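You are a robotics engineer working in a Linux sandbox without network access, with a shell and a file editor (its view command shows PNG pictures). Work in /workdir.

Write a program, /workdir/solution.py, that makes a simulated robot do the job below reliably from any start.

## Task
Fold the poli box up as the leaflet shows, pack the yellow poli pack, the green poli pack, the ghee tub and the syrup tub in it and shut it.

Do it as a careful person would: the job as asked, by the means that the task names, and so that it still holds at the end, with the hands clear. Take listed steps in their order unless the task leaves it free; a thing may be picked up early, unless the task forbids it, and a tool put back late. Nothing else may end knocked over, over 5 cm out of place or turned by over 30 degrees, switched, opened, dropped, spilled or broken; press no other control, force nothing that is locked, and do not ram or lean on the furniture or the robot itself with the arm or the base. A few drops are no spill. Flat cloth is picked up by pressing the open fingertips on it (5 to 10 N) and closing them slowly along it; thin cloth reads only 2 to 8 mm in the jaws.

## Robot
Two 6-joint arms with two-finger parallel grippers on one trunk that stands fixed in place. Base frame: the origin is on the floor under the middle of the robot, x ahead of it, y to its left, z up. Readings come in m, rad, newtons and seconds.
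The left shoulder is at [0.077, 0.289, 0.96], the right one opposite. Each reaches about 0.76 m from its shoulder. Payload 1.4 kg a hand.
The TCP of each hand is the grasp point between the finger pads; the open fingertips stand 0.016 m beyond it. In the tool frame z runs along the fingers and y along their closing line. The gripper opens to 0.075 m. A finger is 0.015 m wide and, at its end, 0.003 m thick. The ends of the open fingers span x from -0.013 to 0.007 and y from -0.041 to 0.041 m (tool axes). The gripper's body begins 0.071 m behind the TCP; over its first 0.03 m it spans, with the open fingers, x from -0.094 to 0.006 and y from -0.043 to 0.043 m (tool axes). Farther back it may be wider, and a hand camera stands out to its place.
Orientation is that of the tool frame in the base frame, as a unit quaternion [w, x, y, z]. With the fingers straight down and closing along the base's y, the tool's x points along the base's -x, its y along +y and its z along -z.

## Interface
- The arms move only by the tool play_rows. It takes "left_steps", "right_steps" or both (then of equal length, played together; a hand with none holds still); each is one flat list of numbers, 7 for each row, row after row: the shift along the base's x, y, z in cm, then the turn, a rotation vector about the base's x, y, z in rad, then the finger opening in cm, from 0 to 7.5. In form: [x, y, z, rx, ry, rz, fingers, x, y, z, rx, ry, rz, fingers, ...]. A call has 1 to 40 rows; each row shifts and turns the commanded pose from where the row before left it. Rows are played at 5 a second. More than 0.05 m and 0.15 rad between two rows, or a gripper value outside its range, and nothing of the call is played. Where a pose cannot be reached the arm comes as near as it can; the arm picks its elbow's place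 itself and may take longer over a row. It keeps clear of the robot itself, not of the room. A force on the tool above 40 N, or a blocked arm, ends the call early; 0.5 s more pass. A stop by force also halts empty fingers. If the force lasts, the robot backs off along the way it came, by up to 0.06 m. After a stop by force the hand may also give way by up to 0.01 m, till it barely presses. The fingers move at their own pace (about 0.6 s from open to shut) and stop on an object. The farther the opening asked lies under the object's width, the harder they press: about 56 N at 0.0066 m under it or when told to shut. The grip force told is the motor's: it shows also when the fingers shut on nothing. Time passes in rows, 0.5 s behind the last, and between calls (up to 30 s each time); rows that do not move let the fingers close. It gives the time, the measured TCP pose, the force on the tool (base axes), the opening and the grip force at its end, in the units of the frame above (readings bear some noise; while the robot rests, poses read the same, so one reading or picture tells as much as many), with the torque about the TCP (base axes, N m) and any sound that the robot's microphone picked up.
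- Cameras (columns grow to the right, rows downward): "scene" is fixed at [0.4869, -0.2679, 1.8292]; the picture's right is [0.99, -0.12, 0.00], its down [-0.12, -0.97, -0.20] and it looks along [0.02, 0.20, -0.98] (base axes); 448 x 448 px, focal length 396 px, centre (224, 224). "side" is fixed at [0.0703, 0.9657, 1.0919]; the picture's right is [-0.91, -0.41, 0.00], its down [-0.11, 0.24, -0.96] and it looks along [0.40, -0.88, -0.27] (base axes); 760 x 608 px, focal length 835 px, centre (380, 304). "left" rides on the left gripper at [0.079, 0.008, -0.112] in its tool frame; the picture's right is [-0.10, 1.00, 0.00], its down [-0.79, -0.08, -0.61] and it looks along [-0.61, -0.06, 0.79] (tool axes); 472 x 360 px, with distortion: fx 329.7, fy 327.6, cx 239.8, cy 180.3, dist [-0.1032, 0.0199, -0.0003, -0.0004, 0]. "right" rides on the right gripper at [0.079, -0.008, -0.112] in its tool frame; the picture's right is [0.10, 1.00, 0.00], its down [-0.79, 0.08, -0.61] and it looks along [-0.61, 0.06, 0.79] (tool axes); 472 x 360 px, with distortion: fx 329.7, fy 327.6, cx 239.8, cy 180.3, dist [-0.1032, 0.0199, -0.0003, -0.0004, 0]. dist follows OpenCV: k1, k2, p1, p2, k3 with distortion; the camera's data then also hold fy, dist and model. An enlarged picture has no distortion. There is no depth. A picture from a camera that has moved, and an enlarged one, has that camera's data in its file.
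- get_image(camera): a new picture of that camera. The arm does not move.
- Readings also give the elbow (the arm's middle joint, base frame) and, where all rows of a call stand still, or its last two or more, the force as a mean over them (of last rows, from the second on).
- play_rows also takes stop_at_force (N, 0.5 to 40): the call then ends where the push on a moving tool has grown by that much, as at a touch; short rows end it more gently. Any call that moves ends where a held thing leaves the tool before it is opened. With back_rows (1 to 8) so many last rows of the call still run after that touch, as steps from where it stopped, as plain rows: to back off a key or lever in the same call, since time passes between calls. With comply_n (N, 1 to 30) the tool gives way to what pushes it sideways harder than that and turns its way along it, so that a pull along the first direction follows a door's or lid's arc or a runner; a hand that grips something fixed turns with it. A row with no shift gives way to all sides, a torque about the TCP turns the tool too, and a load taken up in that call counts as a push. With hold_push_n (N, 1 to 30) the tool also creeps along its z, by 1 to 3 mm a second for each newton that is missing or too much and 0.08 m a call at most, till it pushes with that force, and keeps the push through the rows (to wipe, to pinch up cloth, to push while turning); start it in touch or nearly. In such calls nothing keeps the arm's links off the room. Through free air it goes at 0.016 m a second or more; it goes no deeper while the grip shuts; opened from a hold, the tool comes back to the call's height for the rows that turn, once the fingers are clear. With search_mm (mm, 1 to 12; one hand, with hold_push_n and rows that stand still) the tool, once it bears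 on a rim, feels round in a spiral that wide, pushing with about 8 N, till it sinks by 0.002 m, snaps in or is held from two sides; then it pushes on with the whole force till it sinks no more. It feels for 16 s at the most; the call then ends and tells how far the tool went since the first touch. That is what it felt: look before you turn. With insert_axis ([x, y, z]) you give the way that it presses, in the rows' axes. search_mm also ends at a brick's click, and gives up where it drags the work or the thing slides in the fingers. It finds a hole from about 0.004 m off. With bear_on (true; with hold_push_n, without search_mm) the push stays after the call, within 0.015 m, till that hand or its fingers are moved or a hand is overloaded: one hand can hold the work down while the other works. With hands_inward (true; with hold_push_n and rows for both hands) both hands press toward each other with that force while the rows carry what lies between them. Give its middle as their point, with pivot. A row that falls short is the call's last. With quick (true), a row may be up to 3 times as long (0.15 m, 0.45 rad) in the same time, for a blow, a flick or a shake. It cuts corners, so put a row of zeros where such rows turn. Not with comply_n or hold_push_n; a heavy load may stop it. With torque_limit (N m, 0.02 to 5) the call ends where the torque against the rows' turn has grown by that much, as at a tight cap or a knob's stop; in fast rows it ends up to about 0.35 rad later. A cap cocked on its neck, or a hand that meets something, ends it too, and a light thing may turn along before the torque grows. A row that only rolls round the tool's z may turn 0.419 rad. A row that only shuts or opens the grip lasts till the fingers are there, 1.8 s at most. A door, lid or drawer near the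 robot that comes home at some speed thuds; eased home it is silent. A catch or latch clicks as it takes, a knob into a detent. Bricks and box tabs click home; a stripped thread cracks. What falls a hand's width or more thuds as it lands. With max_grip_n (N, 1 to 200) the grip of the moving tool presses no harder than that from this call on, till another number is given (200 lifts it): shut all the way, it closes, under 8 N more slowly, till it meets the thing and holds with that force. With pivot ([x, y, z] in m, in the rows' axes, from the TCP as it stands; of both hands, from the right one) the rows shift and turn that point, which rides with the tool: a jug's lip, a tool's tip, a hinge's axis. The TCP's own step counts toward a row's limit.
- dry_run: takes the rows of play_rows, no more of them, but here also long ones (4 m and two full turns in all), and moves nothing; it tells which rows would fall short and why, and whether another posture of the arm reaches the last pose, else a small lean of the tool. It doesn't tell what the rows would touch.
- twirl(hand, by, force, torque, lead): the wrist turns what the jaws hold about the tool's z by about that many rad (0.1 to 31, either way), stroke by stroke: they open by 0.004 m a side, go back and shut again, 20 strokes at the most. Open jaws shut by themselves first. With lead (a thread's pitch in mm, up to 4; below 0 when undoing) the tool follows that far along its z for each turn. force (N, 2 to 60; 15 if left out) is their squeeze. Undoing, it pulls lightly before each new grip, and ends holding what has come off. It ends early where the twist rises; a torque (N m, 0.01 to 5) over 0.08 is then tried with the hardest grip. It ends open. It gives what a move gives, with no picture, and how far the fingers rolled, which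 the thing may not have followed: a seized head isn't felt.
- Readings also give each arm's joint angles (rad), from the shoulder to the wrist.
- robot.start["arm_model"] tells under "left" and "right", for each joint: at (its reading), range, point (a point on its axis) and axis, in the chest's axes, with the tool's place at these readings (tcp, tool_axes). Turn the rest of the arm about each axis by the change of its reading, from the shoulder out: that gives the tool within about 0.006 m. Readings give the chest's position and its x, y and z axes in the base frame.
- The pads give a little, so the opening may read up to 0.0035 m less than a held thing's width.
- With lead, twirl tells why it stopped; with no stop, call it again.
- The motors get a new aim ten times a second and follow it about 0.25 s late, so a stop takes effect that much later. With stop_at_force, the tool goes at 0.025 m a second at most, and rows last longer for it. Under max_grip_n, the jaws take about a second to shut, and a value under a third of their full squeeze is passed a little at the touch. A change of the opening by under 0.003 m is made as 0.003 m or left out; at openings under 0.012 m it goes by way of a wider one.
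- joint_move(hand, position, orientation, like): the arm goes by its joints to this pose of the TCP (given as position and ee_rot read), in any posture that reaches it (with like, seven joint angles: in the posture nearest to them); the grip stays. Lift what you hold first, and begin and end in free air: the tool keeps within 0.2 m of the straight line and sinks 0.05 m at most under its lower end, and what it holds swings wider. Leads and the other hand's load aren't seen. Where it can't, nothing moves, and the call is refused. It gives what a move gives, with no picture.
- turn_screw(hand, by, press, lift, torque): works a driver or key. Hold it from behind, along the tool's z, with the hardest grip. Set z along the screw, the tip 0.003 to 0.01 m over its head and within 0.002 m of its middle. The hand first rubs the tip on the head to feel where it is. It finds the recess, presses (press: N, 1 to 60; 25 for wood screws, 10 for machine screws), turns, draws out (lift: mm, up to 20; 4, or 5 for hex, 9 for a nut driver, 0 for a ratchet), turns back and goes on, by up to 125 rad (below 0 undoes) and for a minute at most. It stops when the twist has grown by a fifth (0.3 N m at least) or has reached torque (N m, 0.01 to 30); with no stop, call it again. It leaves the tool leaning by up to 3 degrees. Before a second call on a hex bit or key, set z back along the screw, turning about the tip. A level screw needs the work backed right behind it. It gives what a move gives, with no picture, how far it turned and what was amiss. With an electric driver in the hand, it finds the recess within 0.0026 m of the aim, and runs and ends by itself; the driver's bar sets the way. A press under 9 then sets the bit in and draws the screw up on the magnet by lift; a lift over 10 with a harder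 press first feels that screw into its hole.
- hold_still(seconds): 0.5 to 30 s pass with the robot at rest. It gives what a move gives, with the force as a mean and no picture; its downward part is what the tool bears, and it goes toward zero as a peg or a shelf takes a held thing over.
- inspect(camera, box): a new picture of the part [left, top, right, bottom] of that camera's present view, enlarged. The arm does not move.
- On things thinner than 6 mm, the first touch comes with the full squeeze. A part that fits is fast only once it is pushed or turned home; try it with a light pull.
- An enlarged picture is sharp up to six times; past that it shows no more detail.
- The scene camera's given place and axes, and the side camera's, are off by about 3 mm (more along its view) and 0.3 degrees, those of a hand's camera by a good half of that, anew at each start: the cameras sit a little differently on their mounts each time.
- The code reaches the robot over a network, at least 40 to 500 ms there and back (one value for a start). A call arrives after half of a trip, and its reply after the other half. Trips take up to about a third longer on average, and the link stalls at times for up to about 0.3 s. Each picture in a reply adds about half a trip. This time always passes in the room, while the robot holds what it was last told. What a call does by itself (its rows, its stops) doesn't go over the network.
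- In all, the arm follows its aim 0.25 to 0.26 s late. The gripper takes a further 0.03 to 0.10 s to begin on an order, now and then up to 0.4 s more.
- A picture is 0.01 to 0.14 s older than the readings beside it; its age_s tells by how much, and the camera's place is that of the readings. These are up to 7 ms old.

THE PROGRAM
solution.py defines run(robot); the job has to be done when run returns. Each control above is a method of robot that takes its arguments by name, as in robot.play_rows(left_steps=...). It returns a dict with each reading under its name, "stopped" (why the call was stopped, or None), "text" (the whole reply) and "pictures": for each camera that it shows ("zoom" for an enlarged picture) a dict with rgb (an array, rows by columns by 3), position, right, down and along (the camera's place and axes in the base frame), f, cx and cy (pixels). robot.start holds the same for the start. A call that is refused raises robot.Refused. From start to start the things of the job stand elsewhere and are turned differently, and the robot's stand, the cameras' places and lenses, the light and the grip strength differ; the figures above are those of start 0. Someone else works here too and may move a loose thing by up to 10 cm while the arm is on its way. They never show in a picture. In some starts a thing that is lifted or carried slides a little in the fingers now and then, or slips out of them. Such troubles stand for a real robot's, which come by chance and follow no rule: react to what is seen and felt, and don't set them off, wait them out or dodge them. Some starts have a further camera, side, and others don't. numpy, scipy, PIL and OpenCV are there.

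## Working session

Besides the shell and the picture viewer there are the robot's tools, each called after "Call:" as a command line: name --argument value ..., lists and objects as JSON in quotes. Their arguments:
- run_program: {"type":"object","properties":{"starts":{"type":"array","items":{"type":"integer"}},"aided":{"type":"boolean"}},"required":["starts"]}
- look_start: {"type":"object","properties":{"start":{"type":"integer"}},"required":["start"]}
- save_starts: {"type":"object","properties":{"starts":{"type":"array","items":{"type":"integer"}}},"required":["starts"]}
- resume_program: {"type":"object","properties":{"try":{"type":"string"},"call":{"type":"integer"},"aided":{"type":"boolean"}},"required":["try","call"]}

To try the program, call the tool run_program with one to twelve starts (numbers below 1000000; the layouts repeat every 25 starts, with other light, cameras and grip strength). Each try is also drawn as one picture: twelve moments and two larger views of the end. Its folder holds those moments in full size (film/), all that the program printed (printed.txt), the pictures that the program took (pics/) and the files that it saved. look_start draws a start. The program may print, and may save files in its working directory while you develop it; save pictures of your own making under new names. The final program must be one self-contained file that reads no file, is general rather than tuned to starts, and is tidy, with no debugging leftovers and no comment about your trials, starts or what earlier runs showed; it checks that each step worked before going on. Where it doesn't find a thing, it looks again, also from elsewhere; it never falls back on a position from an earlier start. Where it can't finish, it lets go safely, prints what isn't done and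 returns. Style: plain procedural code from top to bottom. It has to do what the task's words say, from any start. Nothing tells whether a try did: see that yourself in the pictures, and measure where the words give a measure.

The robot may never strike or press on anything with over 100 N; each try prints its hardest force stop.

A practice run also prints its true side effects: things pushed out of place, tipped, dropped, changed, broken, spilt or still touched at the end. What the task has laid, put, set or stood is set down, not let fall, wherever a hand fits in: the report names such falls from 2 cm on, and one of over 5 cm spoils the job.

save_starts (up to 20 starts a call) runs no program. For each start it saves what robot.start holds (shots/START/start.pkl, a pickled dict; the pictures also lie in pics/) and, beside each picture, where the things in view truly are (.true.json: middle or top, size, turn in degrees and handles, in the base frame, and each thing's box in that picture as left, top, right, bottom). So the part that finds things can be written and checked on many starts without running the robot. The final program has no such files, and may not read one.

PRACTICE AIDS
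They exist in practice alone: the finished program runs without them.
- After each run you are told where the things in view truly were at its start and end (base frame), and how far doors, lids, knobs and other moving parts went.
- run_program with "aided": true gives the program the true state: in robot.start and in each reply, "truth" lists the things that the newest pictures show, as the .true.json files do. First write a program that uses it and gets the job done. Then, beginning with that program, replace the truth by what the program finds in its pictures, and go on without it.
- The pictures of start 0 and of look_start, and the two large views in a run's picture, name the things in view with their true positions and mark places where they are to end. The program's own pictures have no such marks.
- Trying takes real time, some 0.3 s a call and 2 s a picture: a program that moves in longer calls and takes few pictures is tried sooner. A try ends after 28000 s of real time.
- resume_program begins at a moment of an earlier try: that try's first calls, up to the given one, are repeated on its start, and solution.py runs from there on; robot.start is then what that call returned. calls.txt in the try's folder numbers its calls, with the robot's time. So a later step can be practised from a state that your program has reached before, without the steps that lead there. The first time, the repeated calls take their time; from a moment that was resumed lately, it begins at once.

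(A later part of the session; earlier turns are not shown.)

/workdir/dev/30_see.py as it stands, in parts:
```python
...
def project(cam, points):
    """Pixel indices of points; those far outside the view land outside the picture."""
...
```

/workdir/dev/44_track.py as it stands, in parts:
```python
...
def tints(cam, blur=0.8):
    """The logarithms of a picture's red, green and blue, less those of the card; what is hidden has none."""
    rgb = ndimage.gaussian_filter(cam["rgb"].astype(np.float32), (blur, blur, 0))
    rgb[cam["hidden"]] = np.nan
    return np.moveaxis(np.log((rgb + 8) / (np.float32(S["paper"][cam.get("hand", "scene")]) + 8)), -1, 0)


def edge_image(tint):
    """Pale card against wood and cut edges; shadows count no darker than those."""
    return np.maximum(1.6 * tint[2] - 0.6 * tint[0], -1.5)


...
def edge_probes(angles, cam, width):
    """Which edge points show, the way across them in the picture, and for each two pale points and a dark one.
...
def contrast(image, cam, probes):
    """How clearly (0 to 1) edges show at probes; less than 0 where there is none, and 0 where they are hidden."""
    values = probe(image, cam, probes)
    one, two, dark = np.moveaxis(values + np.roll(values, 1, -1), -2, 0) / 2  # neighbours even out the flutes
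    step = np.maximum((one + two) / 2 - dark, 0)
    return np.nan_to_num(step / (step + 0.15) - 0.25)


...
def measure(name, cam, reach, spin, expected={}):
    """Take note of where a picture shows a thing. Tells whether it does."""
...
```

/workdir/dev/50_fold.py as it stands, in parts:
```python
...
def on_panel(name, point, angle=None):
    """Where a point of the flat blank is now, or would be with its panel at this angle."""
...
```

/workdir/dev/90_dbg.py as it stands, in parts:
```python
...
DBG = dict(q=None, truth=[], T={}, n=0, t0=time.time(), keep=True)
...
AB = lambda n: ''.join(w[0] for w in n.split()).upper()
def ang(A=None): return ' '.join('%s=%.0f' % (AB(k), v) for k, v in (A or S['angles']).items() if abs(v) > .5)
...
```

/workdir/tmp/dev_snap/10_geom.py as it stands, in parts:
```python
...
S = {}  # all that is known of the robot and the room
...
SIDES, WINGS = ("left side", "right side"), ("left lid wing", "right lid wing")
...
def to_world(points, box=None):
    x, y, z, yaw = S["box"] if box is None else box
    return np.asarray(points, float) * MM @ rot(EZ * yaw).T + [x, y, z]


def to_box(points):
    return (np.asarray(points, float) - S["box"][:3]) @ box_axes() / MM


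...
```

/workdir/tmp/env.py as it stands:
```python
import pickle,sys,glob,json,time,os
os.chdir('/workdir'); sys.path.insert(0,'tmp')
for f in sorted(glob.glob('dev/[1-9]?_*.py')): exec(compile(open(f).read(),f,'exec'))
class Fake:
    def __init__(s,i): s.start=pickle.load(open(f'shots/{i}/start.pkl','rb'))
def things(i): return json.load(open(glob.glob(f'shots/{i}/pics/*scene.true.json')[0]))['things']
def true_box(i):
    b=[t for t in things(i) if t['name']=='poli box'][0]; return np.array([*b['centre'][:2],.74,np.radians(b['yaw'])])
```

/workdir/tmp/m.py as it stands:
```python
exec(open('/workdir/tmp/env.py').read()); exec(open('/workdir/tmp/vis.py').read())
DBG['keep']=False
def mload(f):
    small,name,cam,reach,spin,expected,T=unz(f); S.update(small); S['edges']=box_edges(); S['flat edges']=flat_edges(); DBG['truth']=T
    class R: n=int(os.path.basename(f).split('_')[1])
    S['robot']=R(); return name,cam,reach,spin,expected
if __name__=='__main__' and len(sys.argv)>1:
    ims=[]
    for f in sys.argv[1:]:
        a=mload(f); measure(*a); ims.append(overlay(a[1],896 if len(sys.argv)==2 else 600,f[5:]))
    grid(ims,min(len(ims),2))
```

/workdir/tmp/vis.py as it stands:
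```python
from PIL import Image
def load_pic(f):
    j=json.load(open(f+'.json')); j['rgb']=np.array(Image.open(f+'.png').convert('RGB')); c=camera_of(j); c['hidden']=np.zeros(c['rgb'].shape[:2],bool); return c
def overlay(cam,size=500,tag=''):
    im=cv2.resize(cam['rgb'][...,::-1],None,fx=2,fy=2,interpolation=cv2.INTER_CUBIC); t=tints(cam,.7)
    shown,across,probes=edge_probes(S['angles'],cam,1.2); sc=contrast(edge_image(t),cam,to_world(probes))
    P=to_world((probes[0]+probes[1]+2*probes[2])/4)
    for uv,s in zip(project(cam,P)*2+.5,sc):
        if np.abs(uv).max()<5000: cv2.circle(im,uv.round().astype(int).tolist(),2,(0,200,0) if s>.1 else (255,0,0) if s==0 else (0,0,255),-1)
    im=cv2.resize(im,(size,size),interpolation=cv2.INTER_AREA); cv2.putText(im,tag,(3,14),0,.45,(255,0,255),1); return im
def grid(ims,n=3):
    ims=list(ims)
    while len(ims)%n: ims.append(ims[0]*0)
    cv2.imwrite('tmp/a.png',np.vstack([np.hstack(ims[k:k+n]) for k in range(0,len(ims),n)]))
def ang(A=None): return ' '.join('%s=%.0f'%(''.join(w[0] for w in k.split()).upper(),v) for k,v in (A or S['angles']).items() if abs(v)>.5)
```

Call:
run_program --starts '[0,7]' --aided true

```text
start 0: the program ran to its end; ended at 1194 s after 313 calls; force stops 0; side effects: poli box on the floor; picture: runs/078_start0/film.png
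truly, at the start (base frame, m): poli box middle [0.373, 0.09, 0.741], turned 49.0 degrees; poli pack middle [0.678, -0.099, 0.757], turned -55.0 degrees; poli box inside top [0.372, 0.091, 0.743], turned 49.0 degrees; poli pack middle [0.612, -0.145, 0.757], turned -55.0 degrees; ghee tub middle [0.516, -0.156, 0.759], turned -55.0 degrees; syrup tub middle [0.568, -0.23, 0.759], turned -55.0 degrees; poli box back wall middle [0.282, 0.17, 0.741], turned to -0.0 degrees (shut 90.0, open 0.0); poli box left side middle [0.297, 0.003, 0.741], turned to 0.0 degrees (shut 90.0, open 0.0); poli box left back ear middle [0.207, 0.082, 0.741], turned to 0.0 degrees (shut 90.0, open 0.0); poli box right side middle [0.449, 0.178, 0.741], turned to 0.0 degrees (shut 90.0, open 0.0); poli box right back ear middle [0.358, 0.256, 0.741], turned to 0.0 degrees (shut 90.0, open 0.0); poli box front wall middle [0.464, 0.011, 0.741], turned to -0.0 degrees (shut 90.0, open 0.0); poli box left front ear middle [0.39, -0.077, 0.741], turned to -0.0 degrees (shut 90.0, open 0.0); poli box lid middle [0.195, 0.245, 0.741], turned to 0.0 degrees (shut 90.0, open 0.0); poli box wall top middle [0.485, -0.007, 0.741], turned to -0.0 degrees (shut 90.0, open 0.0); poli box left lid wing middle [0.123, 0.168, 0.741], turned to 0.0 degrees (shut 90.0, open 0.0)
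truly, at the end (base frame, m): poli box middle [0.588, -0.428, 0.001], turned 35.0 degrees; poli pack middle [0.671, -0.108, 0.757], turned -52.0 degrees; poli box inside top [0.587, -0.427, 0.003], turned 35.0 degrees; poli pack middle [0.609, -0.157, 0.757], turned -53.0 degrees; ghee tub middle [0.513, -0.173, 0.759], turned -52.0 degrees; syrup tub middle [0.569, -0.244, 0.759], turned -53.0 degrees
truly, parts that move: poli box back wall turns from 90 (shut) to 0 (open) degrees: -0 at the start, -2.6 to 2.1 on the way, -2.6 at the end; poli box left side turns from 90 (shut) to 0 (open) degrees: 0 at the start, 0 to 159.9 on the way, 88.9 at the end; poli box left back ear turns from 90 (shut) to 0 (open) degrees: 0 at the start, -75.1 to 155.7 on the way, 85.5 at the end; poli box right side turns from 90 (shut) to 0 (open) degrees: 0 at the start, 0 to 147.9 on the way, 86.4 at the end; poli box right back ear turns from 90 (shut) to 0 (open) degrees: 0 at the start, -31.9 to 157.6 on the way, 81.9 at the end; poli box front wall turns from 90 (shut) to 0 (open) degrees: -0 at the start, -9.7 to 3.2 on the way, 0.1 at the end; poli box left front ear turns from 90 (shut) to 0 (open) degrees: -0 at the start, -75.2 to 157.8 on the way, 83.9 at the end; poli box lid turns from 90 (shut) to 0 (open) degrees: 0 at the start, -2.7 to 0 on the way, -2.6 at the end

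start 7: the program ran to its end; ended at 1773 s after 519 calls; force stops 0; side effects: none; picture: runs/078_start7/film.png
truly, at the start (base frame, m): poli box middle [0.359, -0.152, 0.741], turned 3.0 degrees; poli pack middle [0.31, -0.517, 0.757], turned 92.0 degrees; poli box inside top [0.359, -0.15, 0.743], turned 3.0 degrees; poli pack middle [0.39, -0.514, 0.757], turned 92.0 degrees; ghee tub middle [0.476, -0.556, 0.759], turned 92.0 degrees; syrup tub middle [0.473, -0.466, 0.759], turned 92.0 degrees; poli box left back ear middle [0.237, -0.038, 0.741], turned to 0.0 degrees (shut 90.0, open 0.0); poli box back wall middle [0.352, -0.031, 0.741], turned to -0.0 degrees (shut 90.0, open 0.0); poli box left lid wing middle [0.24, 0.081, 0.741], turned to 0.0 degrees (shut 90.0, open 0.0); poli box lid middle [0.346, 0.084, 0.741], turned to 0.0 degrees (shut 90.0, open 0.0); poli box left side middle [0.244, -0.158, 0.741], turned to 0.0 degrees (shut 90.0, open 0.0); poli box right back ear middle [0.468, -0.025, 0.741], turned to 0.0 degrees (shut 90.0, open 0.0); poli box right lid wing middle [0.451, 0.093, 0.741], turned to 0.0 degrees (shut 90.0, open 0.0); poli box lid flap middle [0.34, 0.195, 0.741], turned to 0.0 degrees (shut 90.0, open 0.0); poli box right side middle [0.475, -0.145, 0.741], turned to 0.0 degrees (shut 90.0, open 0.0); poli box left front ear middle [0.251, -0.281, 0.741], turned to -0.0 degrees (shut 90.0, open 0.0)
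truly, at the end (base frame, m): poli box middle [0.446, 0.127, 0.741], turned 150.0 degrees; poli pack middle [0.31, -0.517, 0.757], turned 92.0 degrees; poli box inside top [0.445, 0.125, 0.743], turned 150.0 degrees; poli pack middle [0.39, -0.514, 0.757], turned 92.0 degrees; ghee tub middle [0.476, -0.556, 0.759], turned 92.0 degrees; syrup tub middle [0.473, -0.466, 0.759], turned 92.0 degrees; poli box lid flap middle [0.302, -0.125, 0.889], turned to 50.4 degrees (shut 90.0, open 0.0)
truly, parts that move: poli box left back ear turns from 90 (shut) to 0 (open) degrees: 0 at the start, -27.9 to 157.3 on the way, 81.5 at the end; poli box back wall turns from 90 (shut) to 0 (open) degrees: -0 at the start, -0.8 to 66 on the way, 24.1 at the end; poli box left lid wing turns from 90 (shut) to 0 (open) degrees: 0 at the start, 0 to 156.2 on the way, 91.7 at the end; poli box lid turns from 90 (shut) to 0 (open) degrees: 0 at the start, -1.3 to 18.7 on the way, 12 at the end; poli box left side turns from 90 (shut) to 0 (open) degrees: 0 at the start, 0 to 146.8 on the way, 89 at the end; poli box right back ear turns from 90 (shut) to 0 (open) degrees: 0 at the start, -24.8 to 157.7 on the way, 81.6 at the end; poli box right lid wing turns from 90 (shut) to 0 (open) degrees: 0 at the start, -0.2 to 160.8 on the way, 93.5 at the end; poli box lid flap turns from 90 (shut) to 0 (open) degrees: 0 at the start, -18 to 96.1 on the way, 50.4 at the end
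```

```bash
cd /workdir; cut -c1-210 runs/078_start0/log.txt | sed -n 9,200p
```

```text
@38 stage look round t=126 real=72
== fold up the sides
pry 
  ready [372, 92, 49] merit 68 l c2 [-112, -55, 1] t3 r8 None cpu 0
    see box #46 q1.00  d[-1, -1, 0] err[-1, 2, 0] 
@46 done t=160 real=87
lift_side LS=87 LFE=-15 LBE=-15
  ready [371, 91, 49] merit 46 r c7 [-100, -64, 22] t21 r70 l c10 [55, -20, 6] t21 r33 cpu 0
      work lag [ 7 -1 12] F [  4  -1 -18]
      work lag [-2  0 -3] F [1 0 1]
    see box #57 q0.99  d[-4, 3, 0] err[-1, 2, 0] LS=91 LFE=-38 LBE=-39
@57 done t=214 real=120
pry 
  ready [367, 94, 49] merit 70 l c0 [112, 0, 1] t3 r-21 None cpu 0
    see box #65 q0.99  d[1, 1, 0] err[-1, 2, 0] 
@65 done t=242 real=134
lift_side RS=87 RFE=-15 RBE=-15
  slide tray [606, -148, 35] -> [666, -288, 115]
    see tray #75 q0.97  d[0, 13, -1]
    see tray #85 q0.97  d[-4, 4, 1]
  slide box [369, 95, 49] -> [369, 155, 69]
    see box #95 q1.00  d[2, -1, -1] err[-1, 1, 0] 
  ready [371, 154, 69] merit 29 l c1 [99, -35, 20] t14 r-16 r c9 [-35, 20, 7] t35 r-89 cpu 12
      work lag [ 0 -4  9] F [ -3   1 -18]
      work lag [ 2 -1 -1] F [-1  5  0]
    see box #108 q0.78  d[-12, -21, -2] err[-1, 2, 0] RS=86 RFE=-15 RBE=-14
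@108 done t=396 real=227
@108 stage fold up the sides t=396 real=227
== fold in the ears
pinch_and_turn LFE=84
  ready [359, 134, 67] merit 62 r c5 [-115, -118, 30] t13 r104 l c3 [60, -180, 6] t21 r-5 cpu 0
    see box #122 q0.99  d[3, -18, 7] err[-2, 2, 0] LS=83 LFE=77
@122 done t=452 real=263
pinch_and_turn LFE=84
  ready [361, 116, 74] merit 62 r c5 [-60, -101, 32] t16 r-18 l c3 [60, -180, 6] t21 r-5 cpu 0
    see box #136 q1.00  d[-1, 0, 0] err[-2, 1, 0] LFE=85
@136 done t=500 real=292
pinch_and_turn RFE=84
  ready [360, 116, 74] merit 53 l c12 [101, -125, 31] t1 r11 r c1 [-50, 55, 5] t0 r-40 cpu 0
    see box #150 q1.00  d[1, -1, -1] err[-1, 1, 0] RFE=51
@150 done t=552 real=321
pinch_and_turn RFE=84
  slide box [362, 115, 73] -> [382, 115, 53]
    see box #160 q1.00  d[1, 1, 0] err[-1, 1, 0] 
  ready [383, 116, 53] merit 66 l c0 [60, -120, 32] t1 r112 r c4 [-60, -180, 6] t21 r36 cpu 2
    see box #174 q0.99  d[-1, -1, -1] err[-1, 2, 0] RFE=82
@174 done t=629 real=362
pinch_and_turn RBE=84
  ready [381, 116, 53] merit 56 l c12 [103, 134, 31] t1 r-41 r c2 [0, -55, 6] t21 r0 cpu 0
    see box #188 q0.98  d[-1, -1, 0] err[-1, 1, 0] RBE=51
@188 done t=680 real=393
pinch_and_turn LBE=84
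  slide box [380, 114, 53] -> [420, -26, 153]
    see box #198 q0.98  d[4, -3, 0] err[-2, 1, 0] 
  ready [423, -29, 152] merit 66 r c0 [-118, 126, 30] t1 r-80 l c1 [60, -180, 5] t0 r0 cpu 3
    see box #212 q0.99  d[0, 0, 0] err[-2, 1, 0] LS=89 LBE=79
@212 done t=764 real=444
pinch_and_turn LBE=84
  ready [423, -29, 152] merit 69 r c0 [-51, 101, 32] t1 r36 l c1 [60, -180, 5] t0 r0 cpu 0
    see box #226 q0.99  d[0, 0, 0] err[-1, 1, 0] LBE=84
@226 done t=808 real=470
pinch_and_turn RBE=84
  ready [424, -29, 152] merit 69 r c0 [67, 114, 32] t2 r100 l c1 [60, -180, 5] t0 r0 cpu 0
    see box #240 q0.99  d[0, 0, 0] err[-1, 1, 0] RBE=81
@240 done t=858 real=496
@240 stage fold in the ears t=858 real=496
== lock the front wall
lift_wall FW=18
  ready [424, -29, 152] merit 63 l c3 [-6, -161, 3] t10 r-4 r c3 [0, 35, 6] t21 r41 cpu 0
      work lag [-3 -3  2] F [14  4 -2]
    see box #250 q0.96  d[-12, -8, 0] err[-1, 2, 0] FW=-1
@250 done t=906 real=515
lift_wall FW=18
  ready [412, -37, 152] merit 63 l c3 [-6, -161, 3] t10 r-3 r c3 [0, 35, 6] t21 r41 cpu 0
      work lag [-2 -2  1] F [11  3 -1]
    see box #260 q0.89  d[-16, -12, -3] err[-1, 2, 0] FW=-0
@260 done t=953 real=535
lift_wall FW=18
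  ready [396, -49, 150] merit 63 l c3 [-6, -161, 3] t10 r-3 r c3 [0, 35, 6] t21 r40 cpu 0
      work lag [-3 -2  3] F [10  3 -2]
    see box #270 q0.90  d[-15, -12, -4] err[-1, 1, 0] FW=-0
@270 done t=1001 real=559
lift_wall FW=18
  ready [381, -62, 146] merit 64 l c3 [-6, -161, 3] t10 r-4 r c3 [0, 10, 7] t35 r0 cpu 0
      work lag [-1 -1  2] F [ 4  2 -1]
   >> 279 travel/park/attempt/_ ['heard: thud, thud']
    see box #280 q0.10 NO d[0, 0, 0] err[-207, 366, -69] FW=-0
    see box #281 WIDE q0.08 NO d[0, 0, 0] err[-207, 366, -69] FW=-0
    see box #284 left WIDE q0.08 NO d[0, 0, 0] err[-207, 366, -69] FW=-0
    see box #287 left WIDE q0.22 NO d[0, 0, 0] err[-207, 366, -69] FW=-0
    see box #290 right WIDE q0.24 NO d[0, 0, 0] err[-207, 366, -69] FW=-0
    see box #293 right WIDE q0.20 NO d[0, 0, 0] err[-207, 366, -69] FW=-0
Stopped, as the box is not to be seen - not done: lock the front wall, fold the lid, pack the goods, shut the box
  slide tray [663, -284, 115] -> [603, -164, 35]
    see tray #303 q0.97  d[15, -6, -1]
    see tray #313 q0.97  d[4, 3, 2]
END 313 real 667 LS=88 RS=86 LFE=85 RFE=83 LBE=85 RBE=82
```

View /workdir/runs/078_start0/film.png

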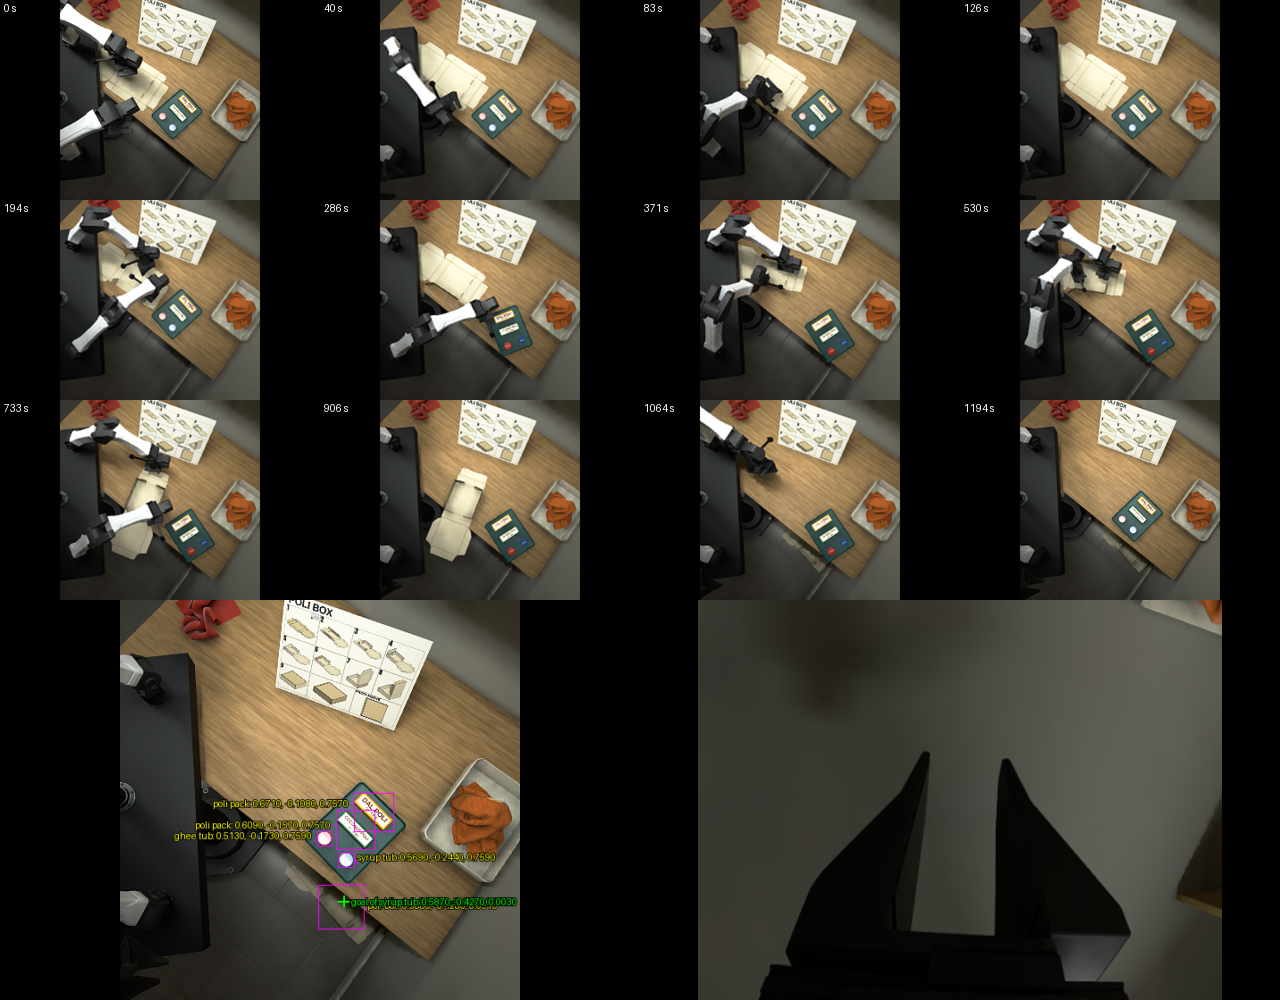

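```bash
cd /workdir; cut -c1-190 runs/078_start7/log.txt | grep -v '^@.*done' | sed -n 3,200p
```

```text
cal True [0, 2, 2, 2, 2, 1, 2, 1, 3, 2, 1, 1, 1, 2, 1] [362, -153, 3] z 739.5
    see tray #37 q0.99  d[-3, 2, 0]
    see YPP #38 WIDE q0.30  d[-5, -1, -90] err[2, -2, 0]
    see GPP #38 WIDE q0.71  d[-5, 0, -89] err[2, -1, 0]
    see GT #38 WIDE q0.84  d[84, -44, 0] err[4, -3, 90]
    see ST #38 WIDE q0.68  d[81, 46, 0] err[4, -3, 90]
@38 stage look round t=117 real=71
== fold up the sides
pry 
  slide box [362, -153, 3] -> [282, 7, 3]
    see box #47 q1.00  d[15, -47, -3] err[4, -1, 0] 
  ready [297, -40, 0] merit 61 r c8 [112, -6, 3] t15 r-45 None cpu 1
    see box #56 q1.00  d[1, 0, 0] err[3, -1, 0] 
lift_side RS=87 RFE=-15 RBE=-15
  slide box [298, -40, 0] -> [358, -120, 0]
    see box #65 q1.00  d[-22, 32, 0] err[3, -1, 0] 
  slide box [336, -88, 0] -> [376, -188, 0]
    see box #74 q1.00  d[-18, 35, 1] err[3, -1, 0] 
  ready [357, -153, 0] merit 35 r c10 [100, 5, 23] t33 r92 l c6 [-15, 55, 7] t35 r36 cpu 3
      work lag [13 -1  2] F [ -6  -1 -12]
      work lag [ 1  0 -1] F [1 0 1]
    see box #86 q1.00  d[-13, 12, -2] err[3, -1, -1] RS=79 RFE=1 RBE=-1
lift_side RS=87 RFE=-15 RBE=-15
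  slide box [344, -141, -2] -> [364, 179, 78]
    see box #97 q0.97  d[1, -3, -1] err[4, -1, 0] 
  ready [366, 177, 78] merit 57 l c0 [55, 0, 31] t5 r2 r c13 [-55, -20, 7] t35 r79 cpu 4
      work lag [8 3 6] F [ -5  -3 -17]
      work lag [ 2  3 -1] F [-1 -2  0]
    see box #109 q1.00  d[-7, -11, -2] err[4, -1, 0] RS=85 RFE=-10 RBE=-10
pry 
  ready [359, 166, 76] merit 68 l c2 [-112, -55, 1] t3 r23 None cpu 0
    see box #117 q0.94  d[0, -1, 0] err[4, -1, 0] 
lift_side LS=87 LFE=-15 LBE=-15
  slide box [359, 165, 76] -> [379, -55, 26]
    see box #127 q1.00  d[-3, 0, 0] err[3, -1, 0] 
  ready [376, -55, 26] merit 22 r c10 [-100, 5, 23] t33 r79 l c7 [35, 55, 6] t21 r-5 cpu 8
      work lag [-61  -4   9] F [  8   1 -20]
      work lag [ 1  1 -3] F [-1 -1  2]
    see box #138 q1.00  d[11, 10, 4] err[3, -1, 0] LS=16 LFE=-1 LBE=-0
lift_side LS=87 LFE=-15 LBE=-15
  ready [387, -45, 30] merit 17 r c11 [-95, 40, 23] t33 r82 l c7 [35, 85, 6] t21 r-6 cpu 7
      work lag [-6  1  8] F [  2   0 -18]
      work lag [ 0  1 -4] F [ 0 -1  3]
    see box #150 q0.99  d[-1, 4, 1] err[4, -1, 0] LS=84 LFE=-11 LBE=-11
@150 stage fold up the sides t=557 real=336
== fold in the ears
pinch_and_turn LFE=84
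  ready [386, -41, 31] merit 68 r c0 [-99, -126, 31] t1 r80 l c2 [60, 190, 5] t0 r-39 cpu 0
    see box #164 q1.00  d[0, 0, 0] err[4, -1, 0] LFE=81
pinch_and_turn RBE=84
  ready [386, -41, 31] merit 58 l c12 [100, 135, 31] t1 r-38 r c0 [-50, -55, 5] t0 r0 cpu 0
    see box #178 q1.00  d[0, 0, 0] err[4, -1, 0] RBE=51
pinch_and_turn RFE=84
  ready [386, -41, 31] merit 54 r c0 [100, -135, 31] t1 r-104 l c2 [60, 190, 5] t0 r40 cpu 0
    see box #192 q1.00  d[-6, 0, -2] err[4, -1, 0] RFE=78
pinch_and_turn RFE=84
  ready [380, -40, 29] merit 68 r c0 [51, -102, 32] t1 r-14 l c2 [60, 190, 5] t0 r40 cpu 0
    see box #206 q1.00  d[-6, 0, -2] err[4, -1, 0] RFE=82
pinch_and_turn RBE=84
  slide box [374, -40, 27] -> [374, 80, 17]
    see box #216 q1.00  d[0, -1, 0] err[4, -1, 0] 
  ready [374, 79, 17] merit 69 l c0 [60, 120, 32] t1 r-7 r c1 [-60, -180, 5] t0 r0 cpu 3
    see box #230 q1.00  d[0, 0, 0] err[4, -2, 0] RBE=82
pinch_and_turn LBE=84
  slide box [374, 78, 17] -> [334, -22, -33]
    see box #240 q0.99  d[1, 1, 1] err[4, -1, 0] 
  ready [335, -20, -32] merit 68 l c0 [-99, 126, 31] t1 r92 r c2 [60, -180, 5] t0 r79 cpu 3
    see box #254 q0.97  d[0, 0, 0] err[4, -1, 0] LBE=83
@254 stage fold in the ears t=899 real=535
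== lock the front wall
lift_wall FW=18
  slide box [335, -20, -32] -> [355, -40, -12]
    see box #264 q0.99  d[0, -1, 0] err[3, -1, 0] 
  ready [355, -41, -12] merit 63 r c4 [26, -161, 3] t10 r27 l c3 [0, 35, 6] t21 r-5 cpu 3
      work lag [ 0  1 -3] F [-2 -1  3]
    see box #274 q0.99  d[-3, 3, 0] err[3, -2, 0] FW=15
roll_wall FW=90 WT=90 IW=90
  ready [352, -38, -12] merit 57 r c1 [20, -152, 67] t14 r21 l c4 [0, 35, 7] t35 r-5 cpu 0
      work lag [-4  3  1] F [ -4  -5 -10]
    see box #286 q0.79  d[-13, 13, -1] err[3, -1, 0] FW=88 WT=110 IW=93
seat_tabs FW=90 WT=90 IW=90
  ready [339, -24, -13] merit 57 l c0 [0, -92, 52] t0 r-40 None cpu 0
   >> 290 move/seat_tabs/attempt/_ ['heard: click, click']
    see box #292 q0.84  d[0, 0, 0] err[3, -1, 0] FW=88 WT=114 IW=98
@292 stage lock the front wall t=1050 real=610
== fold the lid
pinch_and_turn BW=22
  slide box [339, -24, -13] -> [339, -24, -23]
    see box #302 q0.83  d[-2, -1, 1] err[3, -1, 0] 
  ready [337, -26, -22] merit 65 l c3 [92, 25, 23] t10 r109 None cpu 6
    see box #313 q0.83  d[0, -1, 0] err[3, -2, 0] BW=24 L=-5
push_lid BW=40 L=16
  slide box [337, -27, -22] -> [417, -67, 18]
    see box #323 q0.85  d[-2, -2, 0] err[3, -2, 0] 
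  ready [416, -69, 19] merit 50 l c2 [0, 320, 122] t19 r56 r c2 [0, -50, 6] t21 r-6 cpu 7
      work lag [1 4 2] F [-3 -4 -2]
    see box #334 q0.52 NO d[0, 0, 0] err[5, 0, 1] BW=23 L=-5
    see box #335 WIDE q0.55 NO d[0, 0, 0] err[5, 0, 1] BW=23 L=-5
    see box #338 left WIDE q0.67  d[1, -5, -1] err[5, -5, 0] LFE=80(90) WT=116(88) IW=99(91) BW=47(35) L=12(12)
    see box #339 q0.55 NO d[0, 0, 0] err[5, -5, 0] 
roll_wing RLW=93 LF=-7
  ready [416, -74, 18] merit 68 l c0 [119, 205, 165] t32 r18 r c0 [-50, -20, 5] t0 r0 cpu 0
setback: the box has been moved
    see box #346 q0.58  d[-3, 3, 0] err[3, -2, 0] RLW=87 LF=23(1)
roll_wing RLW=93 LF=-7
  ready [414, -71, 18] merit 68 l c0 [89, 182, 180] t20 r-45 r c0 [-50, -20, 5] t0 r0 cpu 0
setback: the pinch missed
    see box #362 q0.59  d[0, 0, 0] err[2, -2, 0] RLW=84 LF=28(1)
roll_wing RLW=93 LF=-7
  ready [413, -71, 18] merit 68 l c0 [90, 185, 178] t21 r-44 r c0 [-50, -20, 5] t0 r0 cpu 0
setback: the pinch missed
    see box #378 q0.64  d[0, 0, 0] err[2, -2, 0] BW=41 L=8 RLW=78 LF=56(1)
roll_wing RLW=93 LF=-7
  ready [413, -71, 18] merit 56 l c0 [94, 207, 166] t29 r-43 r c0 [-50, -20, 5] t0 r0 cpu 0
setback: the pinch missed
    see box #394 q0.83  d[0, 1, 0] err[3, -1, 0] RLW=-0 LF=1(1)
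roll_wing RLW=93 LF=-7
  ready [414, -70, 18] merit 55 l c2 [119, 238, 139] t46 r2 r c0 [-50, -20, 5] t0 r0 cpu 0
    see box #409 q0.84  d[0, 0, 0] err[3, -1, 0] RLW=94 LF=-3(-5)
roll_wing LLW=93 LF=-7
  slide box [414, -70, 18] -> [434, 90, 148]
    see box #420 q0.77  d[1, 5, 0] err[4, -1, 0] 
  ready [435, 95, 148] merit 68 r c2 [-119, 240, 136] t45 r34 l c0 [50, -20, 5] t0 r0 cpu 3
    see box #435 q0.78  d[1, 0, 0] err[4, -1, 0] LLW=92 LF=-10(-7)
pinch_and_turn LF=50
  ready [435, 95, 149] merit 60 r c4 [-40, 280, 167] t57 r55 l c0 [50, -20, 5] t0 r0 cpu 0
    see box #449 q0.77  d[0, 0, 0] err[4, -1, 0] LF=17(47)
pinch_and_turn LF=50
  ready [435, 95, 149] merit 59 r c4 [-40, 275, 171] t32 r53 l c0 [50, -20, 5] t0 r0 cpu 1
    see box #463 q0.77  d[2, 4, 0] err[3, -1, 0] LF=17(50)
pinch_and_turn LF=50
  ready [437, 99, 149] merit 58 r c4 [-40, 278, 168] t33 r53 l c0 [50, -20, 5] t0 r0 cpu 0
    see box #477 q0.75  d[3, 7, 0] err[4, -2, 0] LF=14(51)
pinch_and_turn LF=50
  ready [441, 105, 149] merit 58 r c4 [-40, 280, 166] t36 r53 l c0 [50, -20, 5] t0 r0 cpu 1
    see box #491 q0.75  d[3, 8, 1] err[4, -2, 0] LF=16(49)
pinch_and_turn LF=50
  ready [444, 113, 150] merit 58 r c4 [-40, 281, 164] t35 r53 l c0 [50, -20, 5] t0 r0 cpu 1
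    see box #505 q0.77  d[3, 6, 1] err[3, -1, 0] LF=17(50)
pinch_and_turn LF=50
  ready [446, 120, 151] merit 58 r c2 [40, 283, 163] t31 r56 l c0 [50, -20, 5] t0 r0 cpu 1
    see box #519 q0.76  d[3, 5, 0] err[3, -2, 0] LF=16(50)
Stopped, as the lid flap will not stay folded - not done: fold the lid, pack the goods, shut the box
END 519 real 1015 LS=89 RS=89 LFE=78 RFE=77 LBE=81 RBE=81 FW=90 WT=118 IW=103 BW=33 L=8 LLW=98 RLW=95 LF=16
```

```bash
cd /workdir; python3 tmp/m.py runs/078_start7/m_{292,334,409,449}_B.pkz
```

```text
    see box #292 q0.84  d[0, 0, 0] err[3, -1, 0] FW=88 WT=114 IW=98
    see box #334 q0.52 NO d[0, 0, 0] err[5, 0, 1] BW=23 L=-5
    see box #409 q0.84  d[0, 0, 0] err[3, -1, 0] RLW=94 LF=-3(-5)
    see box #449 q0.77  d[0, 0, 0] err[4, -1, 0] LF=17(47)
```

View /workdir/tmp/a.png

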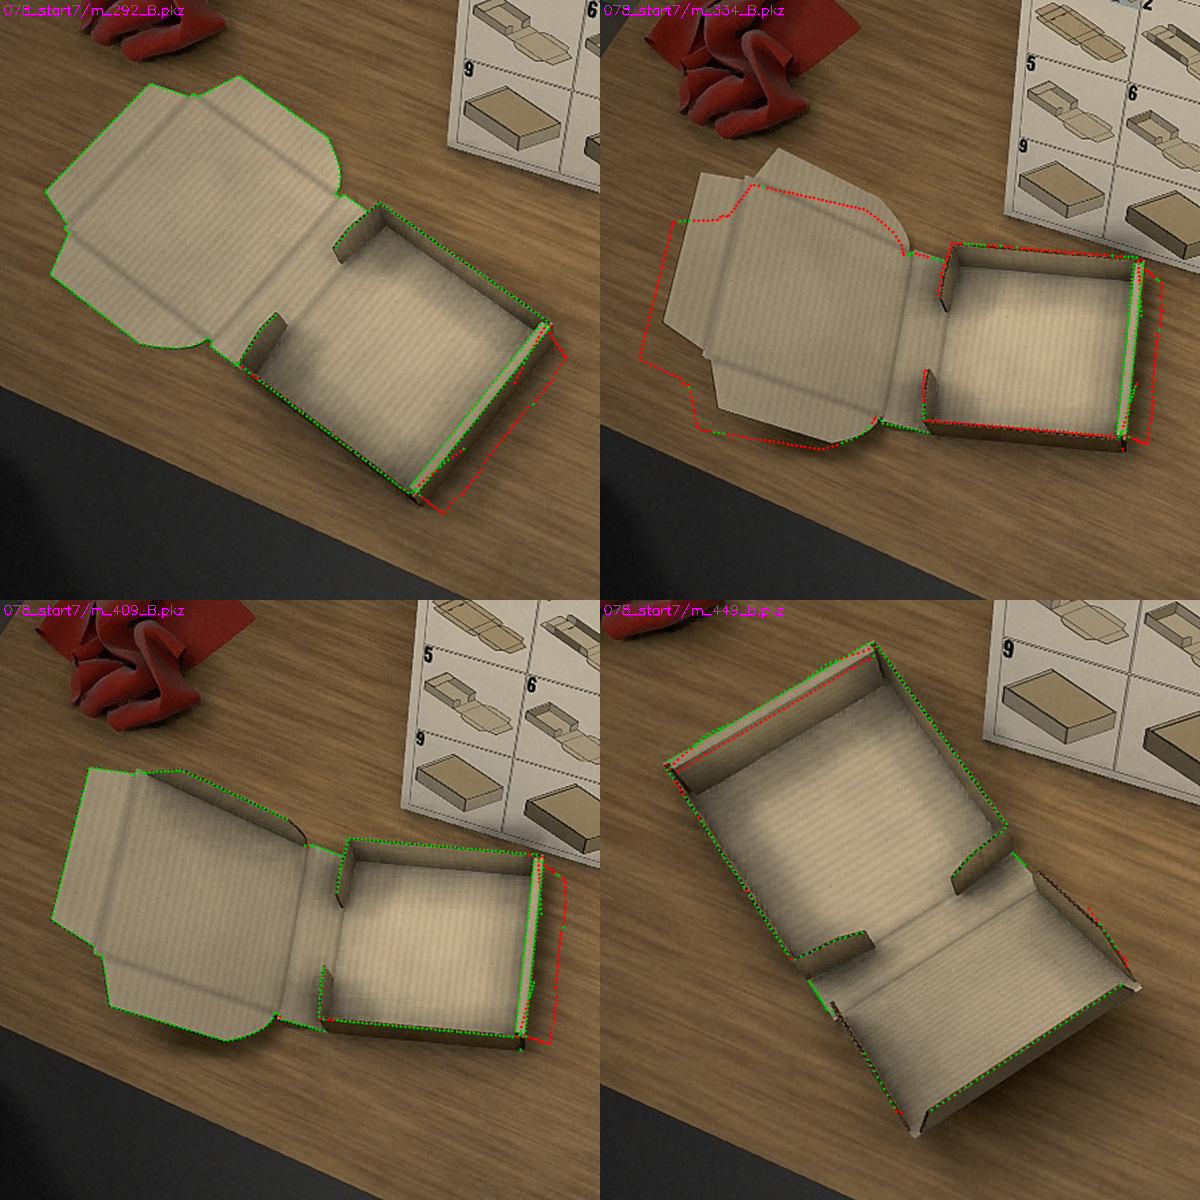

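```bash
cd /workdir; cat > tmp/t32.py <<'E'
exec(open('/workdir/tmp/m.py').read().split("if __name__")[0])
for n in (313,334,338,346,394,409,420,435,449):
    a=mload(f'runs/078_start7/m_{n}_B.pkz'); print(n,ang(),'|',{AB(t['name'][9:]):t['now'] for t in DBG['truth'] if 'now' in t}, to_box(a[1]['position']).round())
E
python3 tmp/t32.py; tail -qn1 tmp/ideal/{3,5,6,7,8,9,10,11,12,13,14,15,16,17,18,19,20,21,22,23,24,1,2,4}.txt | tr '\n' ';'
```

```text
313 LS=89 RS=89 LFE=80 RFE=81 LBE=82 RBE=82 FW=88 WT=115 IW=99 | {} [-108. -364. 1031.]
334 LS=89 RS=88 LFE=80 RFE=82 LBE=81 RBE=82 FW=88 WT=116 IW=99 BW=23 L=-5 | {'LF': 1.2} [-379. -141. 1031.]
338 LS=89 RS=88 LFE=80 RFE=82 LBE=81 RBE=82 FW=88 WT=116 IW=99 BW=23 L=-5 | {'LS': 89.1, 'LBE': 84.2, 'LLW': 0.1, 'LFE': 89.6, 'WT': 88.1, 'BW': 35.0, 'IW': 91.0, 'L': 11.8, 'FW': 89.4, 'RBE': 84.2} [-116.  119.  273.]
346 LS=89 RS=88 LFE=80 RFE=82 LBE=81 RBE=82 FW=87 WT=116 IW=99 BW=47 L=12 | {'LF': 1.2} [-376. -141. 1031.]
394 LS=89 RS=87 LFE=82 RFE=82 LBE=83 RBE=84 FW=89 WT=117 IW=101 BW=41 L=8 RLW=78 LF=56 | {'LF': 1.1} [-375. -141. 1031.]
409 LS=89 RS=88 LFE=82 RFE=81 LBE=85 RBE=85 FW=88 WT=117 IW=101 BW=38 L=8 LF=1 | {'LF': -4.6} [-375. -144. 1031.]
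420 LS=88 RS=88 LFE=81 RFE=82 LBE=85 RBE=85 FW=88 WT=118 IW=103 BW=38 L=8 RLW=94 LF=-3 | {'LF': -4.5} [  65.  526. 1031.]
435 LS=89 RS=89 LFE=80 RFE=80 LBE=84 RBE=84 FW=90 WT=118 IW=103 BW=37 L=8 RLW=93 LF=-3 | {'LF': -7.0} [  61.  531. 1031.]
449 LS=89 RS=89 LFE=78 RFE=78 LBE=84 RBE=83 FW=90 WT=118 IW=103 BW=36 L=8 LLW=92 RLW=93 LF=-10 | {'LF': 46.8} [  66.  531. 1031.]
TROUBLE the left side will not stay folded;TROUBLE the yellow poli pack is not packed;TROUBLE the yellow poli pack is not packed;DONE 7;DONE 8;TROUBLE the yellow poli pack is not packed;DONE 10;DONE 11;DONE 12;DONE 13;DONE 14;TROUBLE the tray is not back in its place;DONE 16;TROUBLE the yellow poli pack is not packed;TROUBLE the ghee tub is not packed;TROUBLE the green poli pack is not packed;DONE 20;DONE 21;DONE 22;DONE 23;DONE 24;DONE 1;DONE 2;DONE 4;
```

```bash
cd /workdir; cat > tmp/t32.py <<'E'
exec(open('/workdir/tmp/m.py').read().split("if __name__")[0])
a=mload(f'runs/078_start7/m_449_B.pkz'); measure(*a); print(ang()); cam=a[1]
names=np.concatenate([[n]*len(e[0]) for n,e in S['edges'].items()]); soft=edge_image(tints(cam,1.3))
for lf in (0,17,30,40,47,55,65):
    A={**S['angles'],'lid flap':lf}; shown,across,probes=edge_probes(A,cam,2.); sc=contrast(soft,cam,to_world(probes))
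    print(lf,{AB(n):(int((names[shown]==n).sum()),round(float(sc[names[shown]==n].sum()))) for n in ('lid','lid flap',*WINGS)},on_panel('lid flap',[0,367,1.5],lf).round(),project(cam,to_world(on_panel('lid flap',[0,367,1.5],lf)))*600/448)
print(on_panel('lid',[0,327,1.5]))
E
python3 tmp/t32.py
```

```text
    see box #449 q0.77  d[0, 0, 0] err[4, -1, 0] LF=17(47)
LS=88 RS=89 LFE=78 RFE=77 LBE=82 RBE=83 FW=90 WT=118 IW=103 BW=36 L=8 LLW=93 RLW=95 LF=17
0 {'L': (6, -1), 'LF': (55, 11), 'LLW': (10, 1), 'RLW': (10, 4)} [  0. 296. 184.] [435.9 461. ]
17 {'L': (6, -1), 'LF': (35, 18), 'LLW': (10, 1), 'RLW': (10, 4)} [  0. 286. 191.] [426.5 445.9]
30 {'L': (6, -1), 'LF': (35, -8), 'LLW': (10, 1), 'RLW': (10, 4)} [  0. 278. 194.] [418.5 433.6]
40 {'L': (6, -1), 'LF': (35, -7), 'LLW': (10, 1), 'RLW': (10, 4)} [  0. 271. 196.] [412.2 424.3]
47 {'L': (6, -1), 'LF': (35, -8), 'LLW': (10, 1), 'RLW': (10, 4)} [  0. 267. 196.] [407.9 418. ]
55 {'L': (6, -1), 'LF': (35, -8), 'LLW': (10, 1), 'RLW': (10, 4)} [  0. 261. 195.] [403.1 411.1]
65 {'L': (6, -1), 'LF': (96, -11), 'LLW': (10, 1), 'RLW': (10, 4)} [  0. 255. 194.] [397.4 403.4]
[  0.  266.9 156.1]
```

```bash
cd /workdir; cat > tmp/t33.py <<'E'
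exec(open('/workdir/tmp/m.py').read().split("if __name__")[0])
ims=[]
for f in ('078_start7/m_449_B','078_start7/m_409_B','078_start0/m_240_B'):
    a=mload(f'runs/{f}.pkz'); cam=a[1]; t=tints(cam,1.0); print(S['paper']['scene'])
    ims.append(cv2.cvtColor(np.uint8(np.clip(np.nan_to_num(t[2]-t[0])*400+220,0,255)),cv2.COLOR_GRAY2BGR))
    ims.append(cv2.cvtColor(np.uint8(np.clip(np.nan_to_num(edge_image(t))*150+240,0,255)),cv2.COLOR_GRAY2BGR))
grid(ims[::2]+ims[1::2],3)
E
python3 tmp/t33.py
```

```text
[171.8 155.1 126.3]
[171.8 155.1 126.3]
[256.2 255.1 220.7]
```

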